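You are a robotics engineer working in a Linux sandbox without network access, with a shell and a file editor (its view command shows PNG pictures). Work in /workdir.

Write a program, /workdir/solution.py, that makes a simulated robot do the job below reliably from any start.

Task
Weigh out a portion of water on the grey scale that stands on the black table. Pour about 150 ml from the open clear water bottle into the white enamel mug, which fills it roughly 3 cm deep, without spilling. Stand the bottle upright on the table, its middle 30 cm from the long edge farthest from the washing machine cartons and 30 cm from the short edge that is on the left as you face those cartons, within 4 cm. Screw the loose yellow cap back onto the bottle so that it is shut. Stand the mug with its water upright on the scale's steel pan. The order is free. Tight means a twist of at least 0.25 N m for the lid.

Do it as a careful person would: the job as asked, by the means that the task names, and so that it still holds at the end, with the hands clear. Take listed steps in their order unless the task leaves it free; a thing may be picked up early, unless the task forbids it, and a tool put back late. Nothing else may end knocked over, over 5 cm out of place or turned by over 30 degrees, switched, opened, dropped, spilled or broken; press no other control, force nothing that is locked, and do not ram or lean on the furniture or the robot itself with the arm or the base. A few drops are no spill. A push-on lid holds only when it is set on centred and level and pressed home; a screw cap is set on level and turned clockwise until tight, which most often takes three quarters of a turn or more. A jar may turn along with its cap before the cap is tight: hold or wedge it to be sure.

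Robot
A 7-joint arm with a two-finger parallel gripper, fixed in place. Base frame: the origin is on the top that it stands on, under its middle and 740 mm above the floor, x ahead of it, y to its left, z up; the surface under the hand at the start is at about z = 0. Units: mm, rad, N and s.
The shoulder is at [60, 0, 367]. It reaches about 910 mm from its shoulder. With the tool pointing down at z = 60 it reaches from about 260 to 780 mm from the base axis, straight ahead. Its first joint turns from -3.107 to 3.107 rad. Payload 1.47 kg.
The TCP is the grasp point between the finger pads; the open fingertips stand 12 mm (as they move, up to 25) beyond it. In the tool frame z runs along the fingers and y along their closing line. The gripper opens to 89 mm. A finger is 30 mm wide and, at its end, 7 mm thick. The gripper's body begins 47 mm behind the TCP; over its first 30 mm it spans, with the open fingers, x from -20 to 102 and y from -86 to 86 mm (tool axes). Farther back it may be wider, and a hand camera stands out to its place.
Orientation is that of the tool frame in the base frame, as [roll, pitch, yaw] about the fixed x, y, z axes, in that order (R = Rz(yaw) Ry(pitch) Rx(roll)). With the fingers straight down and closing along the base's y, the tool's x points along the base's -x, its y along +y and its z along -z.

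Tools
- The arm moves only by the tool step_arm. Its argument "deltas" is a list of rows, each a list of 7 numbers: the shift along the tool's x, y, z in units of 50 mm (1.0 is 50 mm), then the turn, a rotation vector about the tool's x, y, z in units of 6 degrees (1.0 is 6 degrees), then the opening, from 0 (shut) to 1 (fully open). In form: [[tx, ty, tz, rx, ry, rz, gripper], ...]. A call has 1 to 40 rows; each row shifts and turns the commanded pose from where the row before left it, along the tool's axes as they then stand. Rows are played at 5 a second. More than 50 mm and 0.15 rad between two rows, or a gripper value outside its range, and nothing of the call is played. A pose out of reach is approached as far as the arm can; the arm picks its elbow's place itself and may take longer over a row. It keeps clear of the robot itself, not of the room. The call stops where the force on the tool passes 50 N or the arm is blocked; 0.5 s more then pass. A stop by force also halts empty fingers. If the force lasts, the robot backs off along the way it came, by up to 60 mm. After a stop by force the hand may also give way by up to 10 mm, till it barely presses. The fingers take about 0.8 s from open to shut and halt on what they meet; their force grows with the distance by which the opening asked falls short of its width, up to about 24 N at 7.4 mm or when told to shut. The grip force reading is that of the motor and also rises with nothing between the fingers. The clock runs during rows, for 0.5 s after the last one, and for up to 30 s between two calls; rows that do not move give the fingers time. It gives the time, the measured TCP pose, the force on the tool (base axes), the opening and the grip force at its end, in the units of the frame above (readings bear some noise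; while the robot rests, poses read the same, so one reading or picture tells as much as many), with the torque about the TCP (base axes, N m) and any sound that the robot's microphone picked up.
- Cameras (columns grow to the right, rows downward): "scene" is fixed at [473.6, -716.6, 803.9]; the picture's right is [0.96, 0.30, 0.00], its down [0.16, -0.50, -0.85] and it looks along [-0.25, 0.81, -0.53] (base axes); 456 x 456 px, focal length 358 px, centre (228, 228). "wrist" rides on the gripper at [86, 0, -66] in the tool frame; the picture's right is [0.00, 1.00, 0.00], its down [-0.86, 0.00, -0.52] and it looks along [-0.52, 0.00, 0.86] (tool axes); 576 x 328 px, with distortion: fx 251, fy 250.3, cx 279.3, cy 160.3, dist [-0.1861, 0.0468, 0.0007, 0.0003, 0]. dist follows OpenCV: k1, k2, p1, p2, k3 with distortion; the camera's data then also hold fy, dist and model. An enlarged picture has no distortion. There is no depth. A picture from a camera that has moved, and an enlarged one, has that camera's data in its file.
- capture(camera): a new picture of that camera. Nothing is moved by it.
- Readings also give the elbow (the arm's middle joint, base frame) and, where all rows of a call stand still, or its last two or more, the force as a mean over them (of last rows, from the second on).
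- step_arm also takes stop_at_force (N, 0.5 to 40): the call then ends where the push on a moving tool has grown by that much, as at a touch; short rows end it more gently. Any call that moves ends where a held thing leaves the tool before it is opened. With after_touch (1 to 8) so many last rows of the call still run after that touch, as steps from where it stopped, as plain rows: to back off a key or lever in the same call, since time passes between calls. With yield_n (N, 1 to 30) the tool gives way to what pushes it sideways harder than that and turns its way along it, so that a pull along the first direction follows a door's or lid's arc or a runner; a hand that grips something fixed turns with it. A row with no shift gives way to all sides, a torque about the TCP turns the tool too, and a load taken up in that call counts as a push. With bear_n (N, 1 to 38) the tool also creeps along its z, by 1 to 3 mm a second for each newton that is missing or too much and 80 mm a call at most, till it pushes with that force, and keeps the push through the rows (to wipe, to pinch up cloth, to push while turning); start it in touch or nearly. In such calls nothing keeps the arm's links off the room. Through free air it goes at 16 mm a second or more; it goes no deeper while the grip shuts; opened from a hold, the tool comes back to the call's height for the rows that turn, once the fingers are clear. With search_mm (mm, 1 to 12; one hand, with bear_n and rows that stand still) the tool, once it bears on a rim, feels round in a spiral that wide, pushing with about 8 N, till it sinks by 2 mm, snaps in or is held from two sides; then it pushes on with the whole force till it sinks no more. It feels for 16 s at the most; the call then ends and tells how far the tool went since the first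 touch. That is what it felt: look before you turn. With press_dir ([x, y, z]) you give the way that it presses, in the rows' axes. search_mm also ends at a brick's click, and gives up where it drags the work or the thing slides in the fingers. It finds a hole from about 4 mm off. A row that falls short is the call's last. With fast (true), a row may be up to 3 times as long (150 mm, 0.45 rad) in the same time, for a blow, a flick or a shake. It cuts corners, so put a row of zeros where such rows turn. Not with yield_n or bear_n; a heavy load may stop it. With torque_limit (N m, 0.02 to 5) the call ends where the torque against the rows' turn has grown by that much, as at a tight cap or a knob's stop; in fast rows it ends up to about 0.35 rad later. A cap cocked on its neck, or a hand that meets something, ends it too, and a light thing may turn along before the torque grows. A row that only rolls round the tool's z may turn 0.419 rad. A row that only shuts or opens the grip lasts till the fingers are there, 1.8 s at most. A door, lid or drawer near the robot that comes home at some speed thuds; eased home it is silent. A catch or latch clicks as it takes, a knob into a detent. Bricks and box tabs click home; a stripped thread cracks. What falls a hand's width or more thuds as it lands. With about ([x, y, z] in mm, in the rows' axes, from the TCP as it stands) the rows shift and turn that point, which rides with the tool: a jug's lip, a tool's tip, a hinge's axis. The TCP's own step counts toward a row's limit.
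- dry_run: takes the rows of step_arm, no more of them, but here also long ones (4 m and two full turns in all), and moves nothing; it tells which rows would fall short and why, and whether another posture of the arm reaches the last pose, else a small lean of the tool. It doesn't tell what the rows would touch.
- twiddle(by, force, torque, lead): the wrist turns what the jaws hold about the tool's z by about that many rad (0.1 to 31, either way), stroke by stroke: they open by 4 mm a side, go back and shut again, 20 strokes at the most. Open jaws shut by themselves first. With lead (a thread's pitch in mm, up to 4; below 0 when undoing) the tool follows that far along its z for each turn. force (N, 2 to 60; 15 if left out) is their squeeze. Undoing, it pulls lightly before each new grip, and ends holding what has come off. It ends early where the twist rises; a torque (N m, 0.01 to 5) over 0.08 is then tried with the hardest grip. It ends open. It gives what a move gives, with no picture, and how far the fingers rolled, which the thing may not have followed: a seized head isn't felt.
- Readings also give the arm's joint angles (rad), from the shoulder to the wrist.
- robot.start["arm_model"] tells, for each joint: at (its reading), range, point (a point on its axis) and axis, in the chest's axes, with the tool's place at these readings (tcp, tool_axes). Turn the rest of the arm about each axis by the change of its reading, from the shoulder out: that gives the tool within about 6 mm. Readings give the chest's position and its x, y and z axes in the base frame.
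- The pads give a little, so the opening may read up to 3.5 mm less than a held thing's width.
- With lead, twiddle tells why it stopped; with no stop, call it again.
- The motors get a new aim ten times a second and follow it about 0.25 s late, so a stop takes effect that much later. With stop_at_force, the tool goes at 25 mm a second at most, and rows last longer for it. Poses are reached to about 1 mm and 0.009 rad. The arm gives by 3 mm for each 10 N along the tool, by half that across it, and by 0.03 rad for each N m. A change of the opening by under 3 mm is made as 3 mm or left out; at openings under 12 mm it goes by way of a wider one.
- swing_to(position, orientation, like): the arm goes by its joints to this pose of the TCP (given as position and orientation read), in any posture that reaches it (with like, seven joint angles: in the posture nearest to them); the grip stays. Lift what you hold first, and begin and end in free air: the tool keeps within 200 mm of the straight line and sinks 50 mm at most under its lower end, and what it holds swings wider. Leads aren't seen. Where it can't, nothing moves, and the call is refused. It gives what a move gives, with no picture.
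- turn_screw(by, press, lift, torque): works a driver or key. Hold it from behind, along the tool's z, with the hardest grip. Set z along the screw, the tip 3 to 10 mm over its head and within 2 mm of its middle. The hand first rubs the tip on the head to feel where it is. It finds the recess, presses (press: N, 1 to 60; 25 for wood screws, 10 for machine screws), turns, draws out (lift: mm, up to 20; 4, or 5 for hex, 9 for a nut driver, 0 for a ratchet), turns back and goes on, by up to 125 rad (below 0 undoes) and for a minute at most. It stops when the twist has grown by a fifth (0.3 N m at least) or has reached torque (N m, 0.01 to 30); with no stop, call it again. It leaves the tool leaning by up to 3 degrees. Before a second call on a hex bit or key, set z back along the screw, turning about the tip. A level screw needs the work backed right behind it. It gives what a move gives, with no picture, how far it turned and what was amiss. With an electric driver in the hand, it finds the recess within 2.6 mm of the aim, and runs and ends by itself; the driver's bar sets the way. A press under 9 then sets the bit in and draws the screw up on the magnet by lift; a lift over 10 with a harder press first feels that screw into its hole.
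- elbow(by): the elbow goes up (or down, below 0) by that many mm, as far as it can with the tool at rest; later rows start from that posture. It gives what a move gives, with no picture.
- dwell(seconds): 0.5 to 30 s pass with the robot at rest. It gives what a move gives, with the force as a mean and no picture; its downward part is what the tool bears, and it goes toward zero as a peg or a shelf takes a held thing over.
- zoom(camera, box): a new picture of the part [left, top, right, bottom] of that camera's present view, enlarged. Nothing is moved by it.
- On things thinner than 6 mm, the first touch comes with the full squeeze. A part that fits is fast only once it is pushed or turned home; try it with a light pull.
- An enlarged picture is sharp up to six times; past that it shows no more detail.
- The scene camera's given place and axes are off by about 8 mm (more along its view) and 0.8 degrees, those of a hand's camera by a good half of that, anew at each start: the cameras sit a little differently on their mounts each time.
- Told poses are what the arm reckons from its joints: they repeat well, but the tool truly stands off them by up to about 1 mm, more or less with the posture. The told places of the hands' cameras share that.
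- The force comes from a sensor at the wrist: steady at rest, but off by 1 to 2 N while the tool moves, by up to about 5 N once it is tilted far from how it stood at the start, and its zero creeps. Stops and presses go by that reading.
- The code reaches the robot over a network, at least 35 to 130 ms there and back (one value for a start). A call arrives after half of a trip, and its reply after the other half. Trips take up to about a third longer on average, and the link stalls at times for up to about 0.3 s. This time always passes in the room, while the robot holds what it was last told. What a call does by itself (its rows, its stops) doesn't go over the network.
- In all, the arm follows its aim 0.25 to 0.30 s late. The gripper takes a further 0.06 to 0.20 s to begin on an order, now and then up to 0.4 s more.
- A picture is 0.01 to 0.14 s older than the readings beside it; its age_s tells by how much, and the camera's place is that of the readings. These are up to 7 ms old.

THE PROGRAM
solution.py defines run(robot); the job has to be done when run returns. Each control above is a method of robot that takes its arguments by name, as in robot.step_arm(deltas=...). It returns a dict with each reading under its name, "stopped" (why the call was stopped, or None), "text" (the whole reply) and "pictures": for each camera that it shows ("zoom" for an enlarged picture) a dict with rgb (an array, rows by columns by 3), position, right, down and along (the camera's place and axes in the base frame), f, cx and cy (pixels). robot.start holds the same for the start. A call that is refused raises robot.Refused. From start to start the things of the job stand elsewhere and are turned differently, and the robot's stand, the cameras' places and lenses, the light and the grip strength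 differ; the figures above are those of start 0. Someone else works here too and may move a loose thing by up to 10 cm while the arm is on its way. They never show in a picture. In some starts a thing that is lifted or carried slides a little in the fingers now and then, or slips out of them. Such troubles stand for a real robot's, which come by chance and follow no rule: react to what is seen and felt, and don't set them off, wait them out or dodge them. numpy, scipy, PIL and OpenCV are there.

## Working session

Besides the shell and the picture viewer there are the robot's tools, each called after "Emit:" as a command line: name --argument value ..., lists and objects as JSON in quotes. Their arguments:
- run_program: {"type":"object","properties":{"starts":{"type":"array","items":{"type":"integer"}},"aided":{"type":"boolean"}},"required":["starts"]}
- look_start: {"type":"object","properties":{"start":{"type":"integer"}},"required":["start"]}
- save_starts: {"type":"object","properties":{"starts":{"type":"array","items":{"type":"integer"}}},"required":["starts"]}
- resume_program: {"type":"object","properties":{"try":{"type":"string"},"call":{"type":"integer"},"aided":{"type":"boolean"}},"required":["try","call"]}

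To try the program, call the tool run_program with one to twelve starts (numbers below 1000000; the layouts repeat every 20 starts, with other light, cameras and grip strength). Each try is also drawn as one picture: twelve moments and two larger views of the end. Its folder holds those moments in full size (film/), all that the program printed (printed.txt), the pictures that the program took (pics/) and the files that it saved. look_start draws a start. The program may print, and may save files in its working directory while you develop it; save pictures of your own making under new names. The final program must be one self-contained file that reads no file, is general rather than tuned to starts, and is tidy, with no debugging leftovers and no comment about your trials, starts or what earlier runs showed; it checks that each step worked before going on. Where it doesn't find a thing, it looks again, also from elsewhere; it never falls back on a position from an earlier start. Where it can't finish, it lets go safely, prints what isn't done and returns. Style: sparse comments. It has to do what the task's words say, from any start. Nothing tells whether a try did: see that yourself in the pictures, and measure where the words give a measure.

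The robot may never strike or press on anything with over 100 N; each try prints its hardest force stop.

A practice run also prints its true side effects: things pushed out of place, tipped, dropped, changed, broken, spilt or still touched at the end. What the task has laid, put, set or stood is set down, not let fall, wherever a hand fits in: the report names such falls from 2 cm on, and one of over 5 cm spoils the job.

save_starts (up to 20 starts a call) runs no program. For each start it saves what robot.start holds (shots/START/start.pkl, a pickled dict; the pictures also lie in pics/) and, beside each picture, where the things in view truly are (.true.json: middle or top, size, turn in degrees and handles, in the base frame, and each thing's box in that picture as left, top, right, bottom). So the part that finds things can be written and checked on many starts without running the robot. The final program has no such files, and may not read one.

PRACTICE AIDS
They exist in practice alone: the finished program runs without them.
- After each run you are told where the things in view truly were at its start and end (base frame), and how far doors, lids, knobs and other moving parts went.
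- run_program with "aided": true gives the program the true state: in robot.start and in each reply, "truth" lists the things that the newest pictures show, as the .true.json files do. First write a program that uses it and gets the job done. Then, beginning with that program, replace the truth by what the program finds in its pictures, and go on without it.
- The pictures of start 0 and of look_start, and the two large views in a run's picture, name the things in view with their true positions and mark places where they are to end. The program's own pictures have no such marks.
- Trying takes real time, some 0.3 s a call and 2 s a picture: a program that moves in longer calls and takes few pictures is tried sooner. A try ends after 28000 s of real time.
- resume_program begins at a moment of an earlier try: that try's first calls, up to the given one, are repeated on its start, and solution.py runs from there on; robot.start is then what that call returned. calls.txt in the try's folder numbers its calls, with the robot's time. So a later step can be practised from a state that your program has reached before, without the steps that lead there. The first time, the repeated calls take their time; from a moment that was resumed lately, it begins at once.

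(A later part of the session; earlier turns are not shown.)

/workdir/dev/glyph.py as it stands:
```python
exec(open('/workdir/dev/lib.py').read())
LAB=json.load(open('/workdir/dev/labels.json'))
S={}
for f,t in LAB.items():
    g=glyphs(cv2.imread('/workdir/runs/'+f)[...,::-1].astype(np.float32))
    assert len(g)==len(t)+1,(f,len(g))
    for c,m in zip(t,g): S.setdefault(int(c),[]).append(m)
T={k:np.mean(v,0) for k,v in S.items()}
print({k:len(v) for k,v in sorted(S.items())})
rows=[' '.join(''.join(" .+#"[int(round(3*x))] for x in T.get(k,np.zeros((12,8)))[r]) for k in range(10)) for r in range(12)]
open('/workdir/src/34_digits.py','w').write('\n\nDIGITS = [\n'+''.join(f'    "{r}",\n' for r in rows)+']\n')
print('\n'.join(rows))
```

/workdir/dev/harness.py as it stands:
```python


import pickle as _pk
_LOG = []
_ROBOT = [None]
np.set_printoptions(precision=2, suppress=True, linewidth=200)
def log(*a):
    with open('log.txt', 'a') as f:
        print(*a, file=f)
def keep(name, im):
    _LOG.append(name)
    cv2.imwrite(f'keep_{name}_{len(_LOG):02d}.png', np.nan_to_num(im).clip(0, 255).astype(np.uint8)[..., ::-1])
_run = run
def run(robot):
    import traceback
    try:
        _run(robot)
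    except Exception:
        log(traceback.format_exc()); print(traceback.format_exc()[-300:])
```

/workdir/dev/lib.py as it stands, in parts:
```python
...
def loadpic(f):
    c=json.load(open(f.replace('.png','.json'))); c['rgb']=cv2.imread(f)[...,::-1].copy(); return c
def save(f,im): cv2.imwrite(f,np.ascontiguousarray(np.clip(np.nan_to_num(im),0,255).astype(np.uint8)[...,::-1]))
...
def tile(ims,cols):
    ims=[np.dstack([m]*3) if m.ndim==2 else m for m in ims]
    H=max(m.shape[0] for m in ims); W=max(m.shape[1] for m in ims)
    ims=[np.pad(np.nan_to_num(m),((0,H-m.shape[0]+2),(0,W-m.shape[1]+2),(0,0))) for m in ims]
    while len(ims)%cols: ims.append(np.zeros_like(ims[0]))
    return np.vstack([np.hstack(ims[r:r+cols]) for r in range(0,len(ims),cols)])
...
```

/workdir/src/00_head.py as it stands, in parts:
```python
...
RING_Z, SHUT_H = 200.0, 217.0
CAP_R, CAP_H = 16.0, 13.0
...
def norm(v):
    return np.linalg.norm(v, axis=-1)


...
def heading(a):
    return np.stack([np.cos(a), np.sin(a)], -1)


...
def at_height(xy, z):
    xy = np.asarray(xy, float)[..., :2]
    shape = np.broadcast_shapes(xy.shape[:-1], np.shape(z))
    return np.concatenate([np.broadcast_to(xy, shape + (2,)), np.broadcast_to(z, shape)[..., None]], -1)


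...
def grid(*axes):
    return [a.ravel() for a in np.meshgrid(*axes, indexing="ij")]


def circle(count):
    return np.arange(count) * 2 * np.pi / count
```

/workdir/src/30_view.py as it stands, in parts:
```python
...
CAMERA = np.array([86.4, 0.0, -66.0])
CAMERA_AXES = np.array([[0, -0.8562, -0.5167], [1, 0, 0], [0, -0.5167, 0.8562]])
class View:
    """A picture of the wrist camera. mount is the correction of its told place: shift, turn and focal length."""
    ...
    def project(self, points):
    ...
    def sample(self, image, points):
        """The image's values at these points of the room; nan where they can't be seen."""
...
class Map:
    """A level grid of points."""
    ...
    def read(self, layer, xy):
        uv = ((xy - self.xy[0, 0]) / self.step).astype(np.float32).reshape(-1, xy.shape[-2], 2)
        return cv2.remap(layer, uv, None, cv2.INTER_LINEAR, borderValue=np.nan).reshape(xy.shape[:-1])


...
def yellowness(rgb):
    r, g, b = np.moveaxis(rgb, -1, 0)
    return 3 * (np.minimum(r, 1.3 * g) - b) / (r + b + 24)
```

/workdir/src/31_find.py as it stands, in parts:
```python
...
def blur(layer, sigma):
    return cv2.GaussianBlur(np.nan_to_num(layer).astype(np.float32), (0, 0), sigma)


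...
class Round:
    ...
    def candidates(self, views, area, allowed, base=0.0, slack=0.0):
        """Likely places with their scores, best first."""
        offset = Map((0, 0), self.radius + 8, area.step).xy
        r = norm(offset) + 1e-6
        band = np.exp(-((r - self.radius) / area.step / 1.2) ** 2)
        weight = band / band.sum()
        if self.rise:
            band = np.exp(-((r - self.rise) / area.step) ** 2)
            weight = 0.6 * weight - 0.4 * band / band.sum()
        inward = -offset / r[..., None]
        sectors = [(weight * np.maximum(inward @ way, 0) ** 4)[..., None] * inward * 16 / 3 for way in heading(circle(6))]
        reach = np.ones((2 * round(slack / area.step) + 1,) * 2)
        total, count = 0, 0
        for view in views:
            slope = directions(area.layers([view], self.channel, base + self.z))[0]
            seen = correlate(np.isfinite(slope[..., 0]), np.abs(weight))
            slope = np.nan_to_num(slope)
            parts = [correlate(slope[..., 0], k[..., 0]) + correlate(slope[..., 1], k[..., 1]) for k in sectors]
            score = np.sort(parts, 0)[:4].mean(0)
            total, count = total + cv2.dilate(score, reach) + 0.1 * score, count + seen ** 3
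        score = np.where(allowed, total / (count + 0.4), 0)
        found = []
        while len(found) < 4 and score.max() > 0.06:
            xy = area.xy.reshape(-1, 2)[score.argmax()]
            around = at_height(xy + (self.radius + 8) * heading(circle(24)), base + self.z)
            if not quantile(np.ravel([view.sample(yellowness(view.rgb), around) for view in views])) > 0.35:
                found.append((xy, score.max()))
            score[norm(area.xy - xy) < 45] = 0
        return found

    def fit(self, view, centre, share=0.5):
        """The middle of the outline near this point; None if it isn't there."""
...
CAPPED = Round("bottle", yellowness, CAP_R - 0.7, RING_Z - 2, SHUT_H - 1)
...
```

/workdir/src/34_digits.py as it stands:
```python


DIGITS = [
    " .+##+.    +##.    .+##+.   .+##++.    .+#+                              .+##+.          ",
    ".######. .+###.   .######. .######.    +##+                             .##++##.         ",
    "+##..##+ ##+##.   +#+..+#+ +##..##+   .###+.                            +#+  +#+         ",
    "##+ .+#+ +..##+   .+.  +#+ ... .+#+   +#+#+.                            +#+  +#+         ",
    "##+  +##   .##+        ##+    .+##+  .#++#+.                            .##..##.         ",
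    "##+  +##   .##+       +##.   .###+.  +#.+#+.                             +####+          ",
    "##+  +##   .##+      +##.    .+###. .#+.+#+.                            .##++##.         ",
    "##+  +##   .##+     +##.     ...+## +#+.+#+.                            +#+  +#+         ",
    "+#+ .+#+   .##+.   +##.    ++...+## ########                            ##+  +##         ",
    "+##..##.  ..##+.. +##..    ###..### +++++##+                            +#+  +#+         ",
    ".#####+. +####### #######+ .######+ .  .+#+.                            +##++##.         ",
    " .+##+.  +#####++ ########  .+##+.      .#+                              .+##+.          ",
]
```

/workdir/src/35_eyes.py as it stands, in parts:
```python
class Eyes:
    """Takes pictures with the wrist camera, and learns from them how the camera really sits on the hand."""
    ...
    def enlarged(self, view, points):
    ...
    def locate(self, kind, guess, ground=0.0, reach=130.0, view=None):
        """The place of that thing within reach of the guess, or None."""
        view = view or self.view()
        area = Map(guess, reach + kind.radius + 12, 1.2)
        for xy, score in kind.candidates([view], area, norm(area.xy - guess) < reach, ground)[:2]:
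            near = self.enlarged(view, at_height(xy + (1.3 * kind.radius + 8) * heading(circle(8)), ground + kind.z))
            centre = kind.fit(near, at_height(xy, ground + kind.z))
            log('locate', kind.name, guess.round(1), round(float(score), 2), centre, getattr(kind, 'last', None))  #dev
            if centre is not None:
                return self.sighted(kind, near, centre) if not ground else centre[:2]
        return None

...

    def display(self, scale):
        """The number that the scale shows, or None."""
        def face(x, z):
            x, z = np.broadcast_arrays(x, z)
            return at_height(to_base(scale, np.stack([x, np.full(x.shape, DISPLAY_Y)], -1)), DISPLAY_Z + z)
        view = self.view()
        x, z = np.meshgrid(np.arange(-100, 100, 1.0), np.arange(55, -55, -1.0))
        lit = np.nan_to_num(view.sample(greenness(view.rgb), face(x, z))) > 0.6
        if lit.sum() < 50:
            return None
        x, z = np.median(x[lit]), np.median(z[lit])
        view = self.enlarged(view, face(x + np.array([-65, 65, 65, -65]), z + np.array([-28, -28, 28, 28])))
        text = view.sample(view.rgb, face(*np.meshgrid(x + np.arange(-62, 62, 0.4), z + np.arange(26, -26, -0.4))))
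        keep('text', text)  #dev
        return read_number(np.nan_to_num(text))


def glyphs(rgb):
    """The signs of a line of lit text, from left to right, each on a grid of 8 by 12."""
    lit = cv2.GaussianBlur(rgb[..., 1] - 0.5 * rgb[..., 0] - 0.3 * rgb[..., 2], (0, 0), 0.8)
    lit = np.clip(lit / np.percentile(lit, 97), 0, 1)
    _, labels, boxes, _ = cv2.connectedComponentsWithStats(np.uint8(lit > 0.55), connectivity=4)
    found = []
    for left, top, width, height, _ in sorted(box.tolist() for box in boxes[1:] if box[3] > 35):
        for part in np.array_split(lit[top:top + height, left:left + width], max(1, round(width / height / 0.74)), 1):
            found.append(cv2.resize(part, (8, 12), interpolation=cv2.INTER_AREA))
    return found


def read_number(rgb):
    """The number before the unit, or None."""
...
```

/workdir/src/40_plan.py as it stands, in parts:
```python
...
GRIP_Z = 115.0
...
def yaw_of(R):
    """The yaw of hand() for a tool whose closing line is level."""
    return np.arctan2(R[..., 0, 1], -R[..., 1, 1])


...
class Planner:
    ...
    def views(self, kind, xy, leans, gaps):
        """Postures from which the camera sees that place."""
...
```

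View /tmp/m.png

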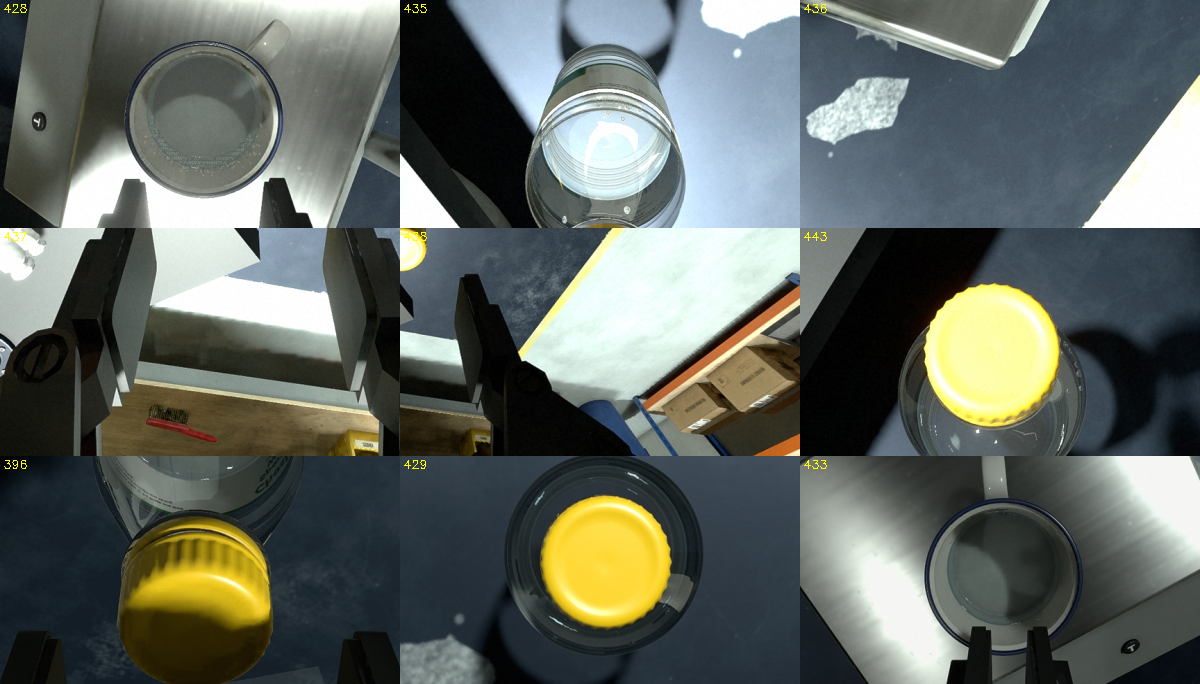

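```bash
cd /workdir && python - <<'E'
import json,glob
lab=json.load(open('dev/labels.json'))
for s,t in {1:"140 140 140 215 215 215 255 255 255",2:"140 265 265 265 295 295 295",3:"140 140 140 265 265 265 270 270 270",4:"140 140 250 250 250 260 260 260",6:"140 140 265 265 265 295 295 295"}.items():
    for f,x in zip(sorted(glob.glob(f'runs/026_start{s}/keep_text*')),t.split()): lab[f[5:]]=x
json.dump(lab,open('dev/labels.json','w'))
s=open('src/35_eyes.py').read()
s=s.replace('''    lit = cv2.GaussianBlur(rgb[..., 1] - 0.5 * rgb[..., 0] - 0.3 * rgb[..., 2], (0, 0), 0.8)
    lit = np.clip(lit / np.percentile(lit, 97), 0, 1)
    _, labels, boxes, _ = cv2.connectedComponentsWithStats(np.uint8(lit > 0.55), connectivity=4)
    found = []
    for left, top, width, height, _ in sorted(box.tolist() for box in boxes[1:] if box[3] > 35):
''','''    dark, bright = np.percentile(rgb[30:-30, 50:-50, 1], [45, 96])
    lit = np.clip((blur(rgb[..., 1], 0.8) - dark) / (bright - dark + 1), 0, 1)
    _, labels, boxes, _ = cv2.connectedComponentsWithStats(np.uint8(lit > 0.6), connectivity=4)
    found = []
    for left, top, width, height, _ in sorted(boxes[1:].tolist()):
        if not 40 < height < 72 or left == 0 or left + width == lit.shape[1]:
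            continue
''')
s=s.replace('''            near = self.enlarged(view, at_height(xy + (1.3 * kind.radius + 8) * heading(circle(8)), ground + kind.z))
''','''            around = xy + (1.3 * kind.radius + 8) * heading(circle(8))
            near = self.enlarged(view, np.vstack([at_height(around, ground + z) for z in (kind.low, kind.high)]))
''')
s=s.replace('''    def display(self, scale):''','''    def grip_on_bottle(self, view=None):
        """How far the upright bottle in the hand stands ahead of and above its proper place, told by its ring."""
        view = view or self.view()
        yaw, yellow = yaw_of(self.arm.R), np.minimum(yellowness(view.rgb), 0.7)
        ahead, up = grid(np.arange(-16, 16.1, 0.5), np.arange(-55, 8.1, 0.5))
        centres = self.arm.p + at_height(ahead[:, None] * heading(yaw), RING_Z - GRIP_Z + up)

        def shade(radius, angles, z):
            values = view.sample(yellow, centres[:, None] + at_height(radius * heading(yaw + np.pi + np.array(angles)), z))
            return np.nan_to_num(values).mean(1)
        front, sides = np.linspace(-1.1, 1.1, 11), [-1.3, -1.2, 1.2, 1.3]
        score = (shade(CAP_R, front, 0) + shade(CAP_R, front, -1.5) + shade(CAP_R - 1, sides, -0.5)
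                 - shade(CAP_R, front, -3.5) - shade(CAP_R + 1.5, sides, -0.5))
        best = score.argmax()
        log('in hand', ahead[best], up[best], round(float(score[best]), 2), self.arm.width)  #dev
        return np.array([ahead[best], up[best]]) if score[best] > 0.9 else None

    def display(self, scale):''')
open('src/35_eyes.py','w').write(s)
s=open('src/31_find.py').read()
s=s.replace('''        offset = Map((0, 0), self.radius + 8, area.step).xy
''','''        eye = views[0].position - at_height(area.xy.mean((0, 1)), base + self.z)
        stretch = eye[:2] / max(eye[2], 60) * (self.high - self.low) / 2 * (len(views) == 1)
        offset = Map((0, 0), self.radius + 8 + norm(stretch), area.step).xy
        offset = offset - np.clip(offset @ stretch / (stretch @ stretch + 1e-6), -1, 1)[..., None] * stretch
''')
open('src/31_find.py','w').write(s)
E
python dev/glyph.py
cat >> dev/lib.py <<'E'
import re
def last_mount(d,k=-1):
    l=[x for x in open(glob.glob(f'/workdir/runs/{d}*')[0]+'/log.txt') if x.startswith('  mount')][k]
    v=[float(x) for x in re.findall(r'-?\d+\.\d*(?:e-?\d+)?',l)][:7]; return np.r_[v[:3],np.radians(v[3:6]),v[6]]
def pic(d,n,w=88.8): return View(loadpic(glob.glob(f'/workdir/runs/{d}*/pics/{n:03d}_*.png')[0]),last_mount(d),w)
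def posed(v):
    class A: pass
    a=A(); a.R=v.told_axes@CAMERA_AXES.T; a.p=v.told-a.R@CAMERA; a.width=v.width; return a
E
cat > dev/t14.py <<'E'
exec(open('/workdir/dev/lib.py').read())
LAB=json.load(open('/workdir/dev/labels.json'))
print([ (f,t) for f,t in LAB.items() if read_number(cv2.imread('/workdir/runs/'+f)[...,::-1].astype(np.float32))!=int(t)])
log=lambda *a: print(a[1:4],end=' ')
for d,ns in (('026_start1',(163,168,173,177,182,241,245,249,254,290,295,299,303)),('025',(220,225,229,279,283,322))):
    for n in ns:
        v=pic(d,n,60); e=Eyes(posed(v)); e.grip_on_bottle(v)
    print()
for d,n,g in (('026_start5',434,(31,-207)),('026_start6',395,(547,345))):
    v=pic(d,n,50); a=Map(g,160,1.2); c=CAPPED.candidates([v],a,norm(a.xy-g)<130); print(c[:2],CAPPED.fit(v,at_height(c[0][0],207)),CAPPED.last)
E
python dev/t14.py | sed 's/np.float64//g'
```

```text
{0: 23, 1: 16, 2: 31, 3: 1, 4: 12, 5: 27, 6: 12, 7: 3, 8: 1, 9: 6}
 .+##+.    +##.    .+##+.   .+##+.      ##+  .######.   +##+.  +#######  .+###.   .+##+. 
.######. .####.   .######. .######.    +##+  +##++++.  +#####. +####### .##++##. .###### 
+#+. +#+ ##+##.   +#+  +#+ +#+ .+#+   .###+  +#+      .##. +#.     .+#+ +#+  +#+ +#+ .##+
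+#+  +#+ + .##.   ...  +#+ ...  +#+   +#+#+  +#+      +#+          .##. +#+  +#+ ##.  +#+
##.  .##   .##.        ##+     .##.  .#+.#+  +#++##.  ##..++.      +#+  +##..##. ##.  +##
##.  .##   .##.       +##.   .###.   +#..#+  +######. #######.    .##    +####+  +#+..###
##.  .##   .##.      +##.    .###+. .#+ .#+  +++ .+#+ ###..+#+    ##+   .##++##. .#######
##.  .##   .##.    .+##.       .+#+ +#..+#+.      .## ##+  .##   .##.   ##.  +##  .++++##
+#+  +#+   .##.    +#+.    ...  .## ######## ..   .## +#+  .##   +#+    ##.  .##      +#+
+#+..##+   .##.   +##.     +#+  +## +++++##+ ##+ .+#+ +##. +#+   ##+    ##+  +## +#+ .##.
.######  +++###++ ######## .######+     .#+  +######. .######.  .##.    +##++##+ .#####+ 
 .+##+.  ######## ########  .####.      .#+   .+##+.   .+##+.   .##.     .+##+.   .###+. 
[]
((9.5), (-2.0), 2.48) ((7.0), (-1.5), 2.31) ((8.0), (-7.0), 2.06) ((3.5), (-4.5), 2.38) ((8.5), (-7.5), 2.06) ((-7.5), (-17.0), 2.22) ((-7.0), (-17.5), 2.16) ((-8.5), (-19.5), 1.88) ((-8.5), (-21.0), 1.89) ((-12.5), (-28.5), 1.8) ((-13.0), (-29.0), 1.92) ((-13.0), (-28.5), 2.03) ((-12.5), (-30.0), 1.57) 
((7.5), (-5.5), 2.52) ((6.0), (-4.0), 2.43) ((6.0), (-4.0), 2.39) ((5.0), (-7.0), 2.48) ((4.5), (-6.0), 2.55) ((4.5), (-6.0), 2.52) 
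[(array([  31. , -205.8]), np.float32(0.39857796)), (array([  89.8, -322.2]), np.float32(0.10917985))] [  32.63 -207.34  207.  ] (15.71, 1.0, 90)
[(array([545.8, 349.8]), np.float32(0.4995742)), (array([549.4, 269.4]), np.float32(0.10294857))] [546.69 351.7  207.  ] (15.14, 0.84, 90)
```

```bash
cd /workdir && cat > dev/t14.py <<'E'
exec(open('/workdir/dev/lib.py').read())
log=lambda *a: None
ims=[]
for d,n in (('026_start1',163),('026_start1',241),('026_start1',303),('025',220)):
    v=pic(d,n,60); a=posed(v); e=Eyes(a); g=e.grip_on_bottle(v); im=v.rgb.copy()
    print(a.p,np.degrees(np.arccos(-a.R[2,2])))
    for gg,col in ((g,(255,0,0)),((0,g[1]),(0,255,255))):
      c=a.p+at_height(gg[0]*heading(yaw_of(a.R)),85+gg[1])
      for r,z in ((16,-2.5),(13.5,13),(31,-65)):
        for u in v.project(c+at_height(r*heading(circle(40)),z)):
            if np.isfinite(u).all(): cv2.circle(im,tuple(np.round(u).astype(int).tolist()),1,col,-1)
    ims.append(im[:,130:440])
save('/tmp/m.png',tile(ims,4))
E
python dev/t14.py
```

```text
[659.8  147.82 123.82] 79.50434856026742
[364.49 407.8  331.65] 79.7666958636194
[499.1  391.16 251.53] 79.63183382459634
[572.07 249.8  124.49] 79.70598650536901
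```

View /tmp/m.png

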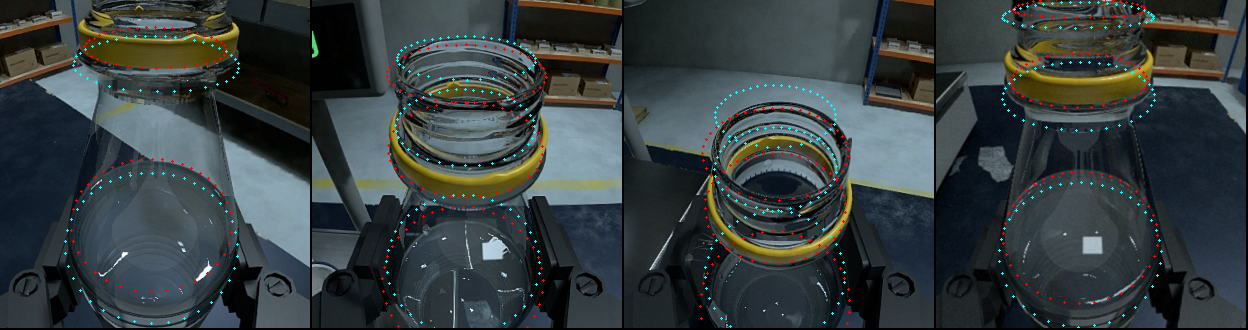

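```bash
cd /workdir; wc -l src/*.py dev/*.py; cat build.sh; cat src/00_head.py src/20_arm.py
```

```text
    89 src/00_head.py
   219 src/10_kin.py
   121 src/20_arm.py
    95 src/30_view.py
   219 src/31_find.py
    16 src/34_digits.py
   122 src/35_eyes.py
   338 src/40_plan.py
   602 src/50_job.py
     1 dev/am.py
    47 dev/base0.py
    42 dev/common.py
    15 dev/e1.py
    28 dev/e2.py
    19 dev/e3.py
    17 dev/e4.py
    23 dev/e5.py
    22 dev/e6.py
    35 dev/e7.py
    12 dev/glyph.py
     3 dev/h.py
    19 dev/harness.py
    28 dev/kin0.py
    42 dev/lib.py
    13 dev/mk.py
    10 dev/mont.py
     1 dev/sc0.py
    11 dev/survey.py
     4 dev/sv.py
    11 dev/t1.py
    19 dev/t10.py
    10 dev/t11.py
    14 dev/t12.py
    13 dev/t13.py
    13 dev/t14.py
    18 dev/t2.py
    16 dev/t3.py
    13 dev/t4.py
    27 dev/t5.py
     9 dev/t6.py
    14 dev/t7.py
     9 dev/t8.py
    26 dev/t9.py
     2 dev/truth.py
    24 dev/x1.py
  2451 total
#!/bin/bash
# build.sh dev [extra files] | final
cd /workdir
if [ "$1" = final ]; then cat src/*.py | grep -v '#dev$' > solution.py
else shift; cat src/*.py "$@" dev/harness.py > solution.py; fi
python -m py_compile solution.py && rm -rf __pycache__ && wc -l solution.py
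"""Weigh out 150 ml of water into the mug on the scale, cap the bottle and stand it at its place."""
import itertools

import cv2
import numpy as np
from scipy.optimize import least_squares
from scipy.spatial.transform import Rotation

# Sizes of the things, in mm.
TABLE = np.array([1200.0, 800.0])
GOAL_INSET = 300.0
PAN = np.array([300.0, 230.0])
PAN_Z = 105.0
DISPLAY_Y, DISPLAY_Z = 120.0, 370.0
MUG_R, MUG_H = 43.0, 80.0
BOTTLE_R, BOTTLE_H = 32.0, 213.0
RING_Z, SHUT_H = 200.0, 217.0
CAP_R, CAP_H = 16.0, 13.0
PORTION = 150.0
FULL_OPEN = 88.8
SHOULDER = np.array([60.0, 0.0])
UP = np.array([0.0, 0.0, 1.0])


class Failed(Exception):
    """A step could not be done."""


class Stopped(Failed):
    """A move ended early or could not begin."""


def unit(v):
    v = np.asarray(v, float)
    return v / np.linalg.norm(v, axis=-1, keepdims=True)


def norm(v):
    return np.linalg.norm(v, axis=-1)


def wrap(a):
    return (a + np.pi) % (2 * np.pi) - np.pi


def rot(v):
    v = np.asarray(v, float)
    return Rotation.from_rotvec(v.reshape(-1, 3)).as_matrix().reshape(v.shape[:-1] + (3, 3))


def rotvec(R):
    return Rotation.from_matrix(R.reshape(-1, 3, 3)).as_rotvec().reshape(R.shape[:-1])


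def rot_z(a):
    return rot(np.asarray(a, float)[..., None] * UP)


def turn(R, v):
    return (R @ np.asarray(v, float)[..., None])[..., 0]


def heading(a):
    return np.stack([np.cos(a), np.sin(a)], -1)


def azimuth(p):
    return np.arctan2(p[..., 1] - SHOULDER[1], p[..., 0] - SHOULDER[0])


def at_height(xy, z):
    xy = np.asarray(xy, float)[..., :2]
    shape = np.broadcast_shapes(xy.shape[:-1], np.shape(z))
    return np.concatenate([np.broadcast_to(xy, shape + (2,)), np.broadcast_to(z, shape)[..., None]], -1)


def hand(yaw, lean=0.0):
    """Tool axes: fingers down and camera toward yaw, then the fingers leaned toward the camera's side."""
    return rot_z(yaw) @ rot(np.asarray(lean, float)[..., None] * [0, -1, 0]) @ np.diag([1.0, -1.0, -1.0])


def grid(*axes):
    return [a.ravel() for a in np.meshgrid(*axes, indexing="ij")]


def circle(count):
    return np.arange(count) * 2 * np.pi / count


# ---------------------------------------------------------------- the arm

class Arm:
    """Moves the arm. aim is the commanded pose, of which every row is a change; p and R are the measured one."""

    def __init__(self, robot):
        self.robot = robot
        self.kin = Kinematics(robot.start["arm_model"], np.array(robot.start["chest position"]))
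        self.note(robot.start)
        self.aim = self.p, self.R
        self.opening = 1.0
        self.trail = []

    def note(self, reply):
        self.p = np.array(reply["position"], float)
        self.R = Rotation.from_euler("xyz", reply["orientation"]).as_matrix()
        self.q = np.array(reply["joint angles"], float)
        self.width = reply["gripper_width"]
        self.force = np.array(reply.get("mean force") or reply["contact_force"], float)
        self.torque = np.array(reply["wrist_torque"], float)
        self.clock = reply["clock"]
        return reply

    def rest(self, seconds=0.5):
        self.note(self.robot.dwell(seconds=seconds))
        return self.force

    def sync(self):
        self.rest()
        self.aim = self.p, self.R

    def rows(self, poses):
        p, R = self.aim
        rows = []
        for p1, R1 in poses:
            rows.append(np.r_[R.T @ (p1 - p) / 50, np.degrees(rotvec(R.T @ R1)) / 6, self.opening].tolist())
            p, R = p1, R1
        return rows

    def play(self, poses, **options):
        """One row for each pose. Gives the reason for a stop, or None."""
        for first in range(0, len(poses), 40):
            part = poses[first:first + 40]
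            stopped = self.note(self.robot.step_arm(deltas=self.rows(part), **options))["stopped"]
            if stopped:
                log('    stop:', stopped[:110], self.p)  #dev
                self.sync()
                self.trail += part[:int(np.argmin([norm(p - self.p) for p, _ in part]))]
                return stopped
            self.aim = part[-1]
            self.trail += part
        return None

    def timed(self, path, speed, rate):
        """Poses along a path, five a second, easing in and out."""
        points = np.vstack([self.aim[0], np.reshape(path[0], (-1, 3))])
        axes = np.concatenate([[self.aim[1]], np.reshape(path[1], (-1, 3, 3))])
        turns = rotvec(axes[:-1].transpose(0, 2, 1) @ axes[1:])
        time = np.r_[0, np.cumsum(np.maximum(norm(np.diff(points, axis=0)) / speed, norm(turns) / rate) * 5 + 1e-6)]
        count = int(time[-1]) + (3 if time[-1] > 1 else 1)
        pace = np.minimum(np.minimum(np.arange(1, count + 1), np.arange(count, 0, -1)) / 2, 1)
        poses = []
        for s in np.interp(np.cumsum(pace) / pace.sum() * time[-1], time, np.arange(len(time))):
            i = min(int(s), len(turns) - 1)
            poses.append((points[i] + (points[i + 1] - points[i]) * (s - i), axes[i] @ rot(turns[i] * (s - i))))
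        return poses

    def travel(self, path, speed=140.0, rate=0.55):
        stopped = self.play(self.timed(path, speed, rate))
        if stopped:
            raise Stopped(stopped)

    def move(self, p, R=None, speed=140.0, rate=0.55):
        self.travel((p, self.aim[1] if R is None else R), speed, rate)

    def move_exactly(self, p, R, speed=100.0):
        self.move(p, R, speed)
        for _ in range(3):
            self.sync()
            if norm(self.p - p) < 0.5 and norm(rotvec(self.R.T @ R)) < 0.005:
                break
            self.move(p, R)

    def feel(self, p, R):
        """Moves a short way with care; tells whether something was in the way."""
        far = norm(p - self.aim[0]) > 45
        return bool(self.play(self.timed((p, R), 90 if far else 25, 0.5), **({} if far else {"stop_at_force": 5})))

    def touch(self, depth, force, step=1.2):
        """Goes down until the force has grown by that much; tells whether it has."""
        p, R = self.aim
        count = int(np.ceil(depth / step))
        return bool(self.play([(p - UP * depth * (k + 1) / count, R) for k in range(count)], stop_at_force=force))

    def grip(self, width):
        self.opening = float(np.clip(width / FULL_OPEN, 0, 1))
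        self.play([self.aim])

    def swing(self, goal, space):
        way = self.kin.route(self.q, goal, space)
        if way is None:
            raise Stopped("no clear way for the arm")
        start = self.q
        for end in way:
            hops = int(np.abs(end - start).max() / 0.9) + 1
            for q in np.linspace(start, end, hops + 1)[1:]:
                p, R = self.kin.forward(q[None])[:2]
                try:
                    reply = self.note(self.robot.swing_to(
                        position=p[0].tolist(), orientation=Rotation.from_matrix(R[0]).as_euler("xyz").tolist(),
                        like=q.tolist()))
                except self.robot.Refused as refusal:
                    self.sync()
                    raise Stopped(str(refusal))
                if reply["stopped"]:
                    self.sync()
                    raise Stopped(reply["stopped"])
            start = end
        self.sync()
```

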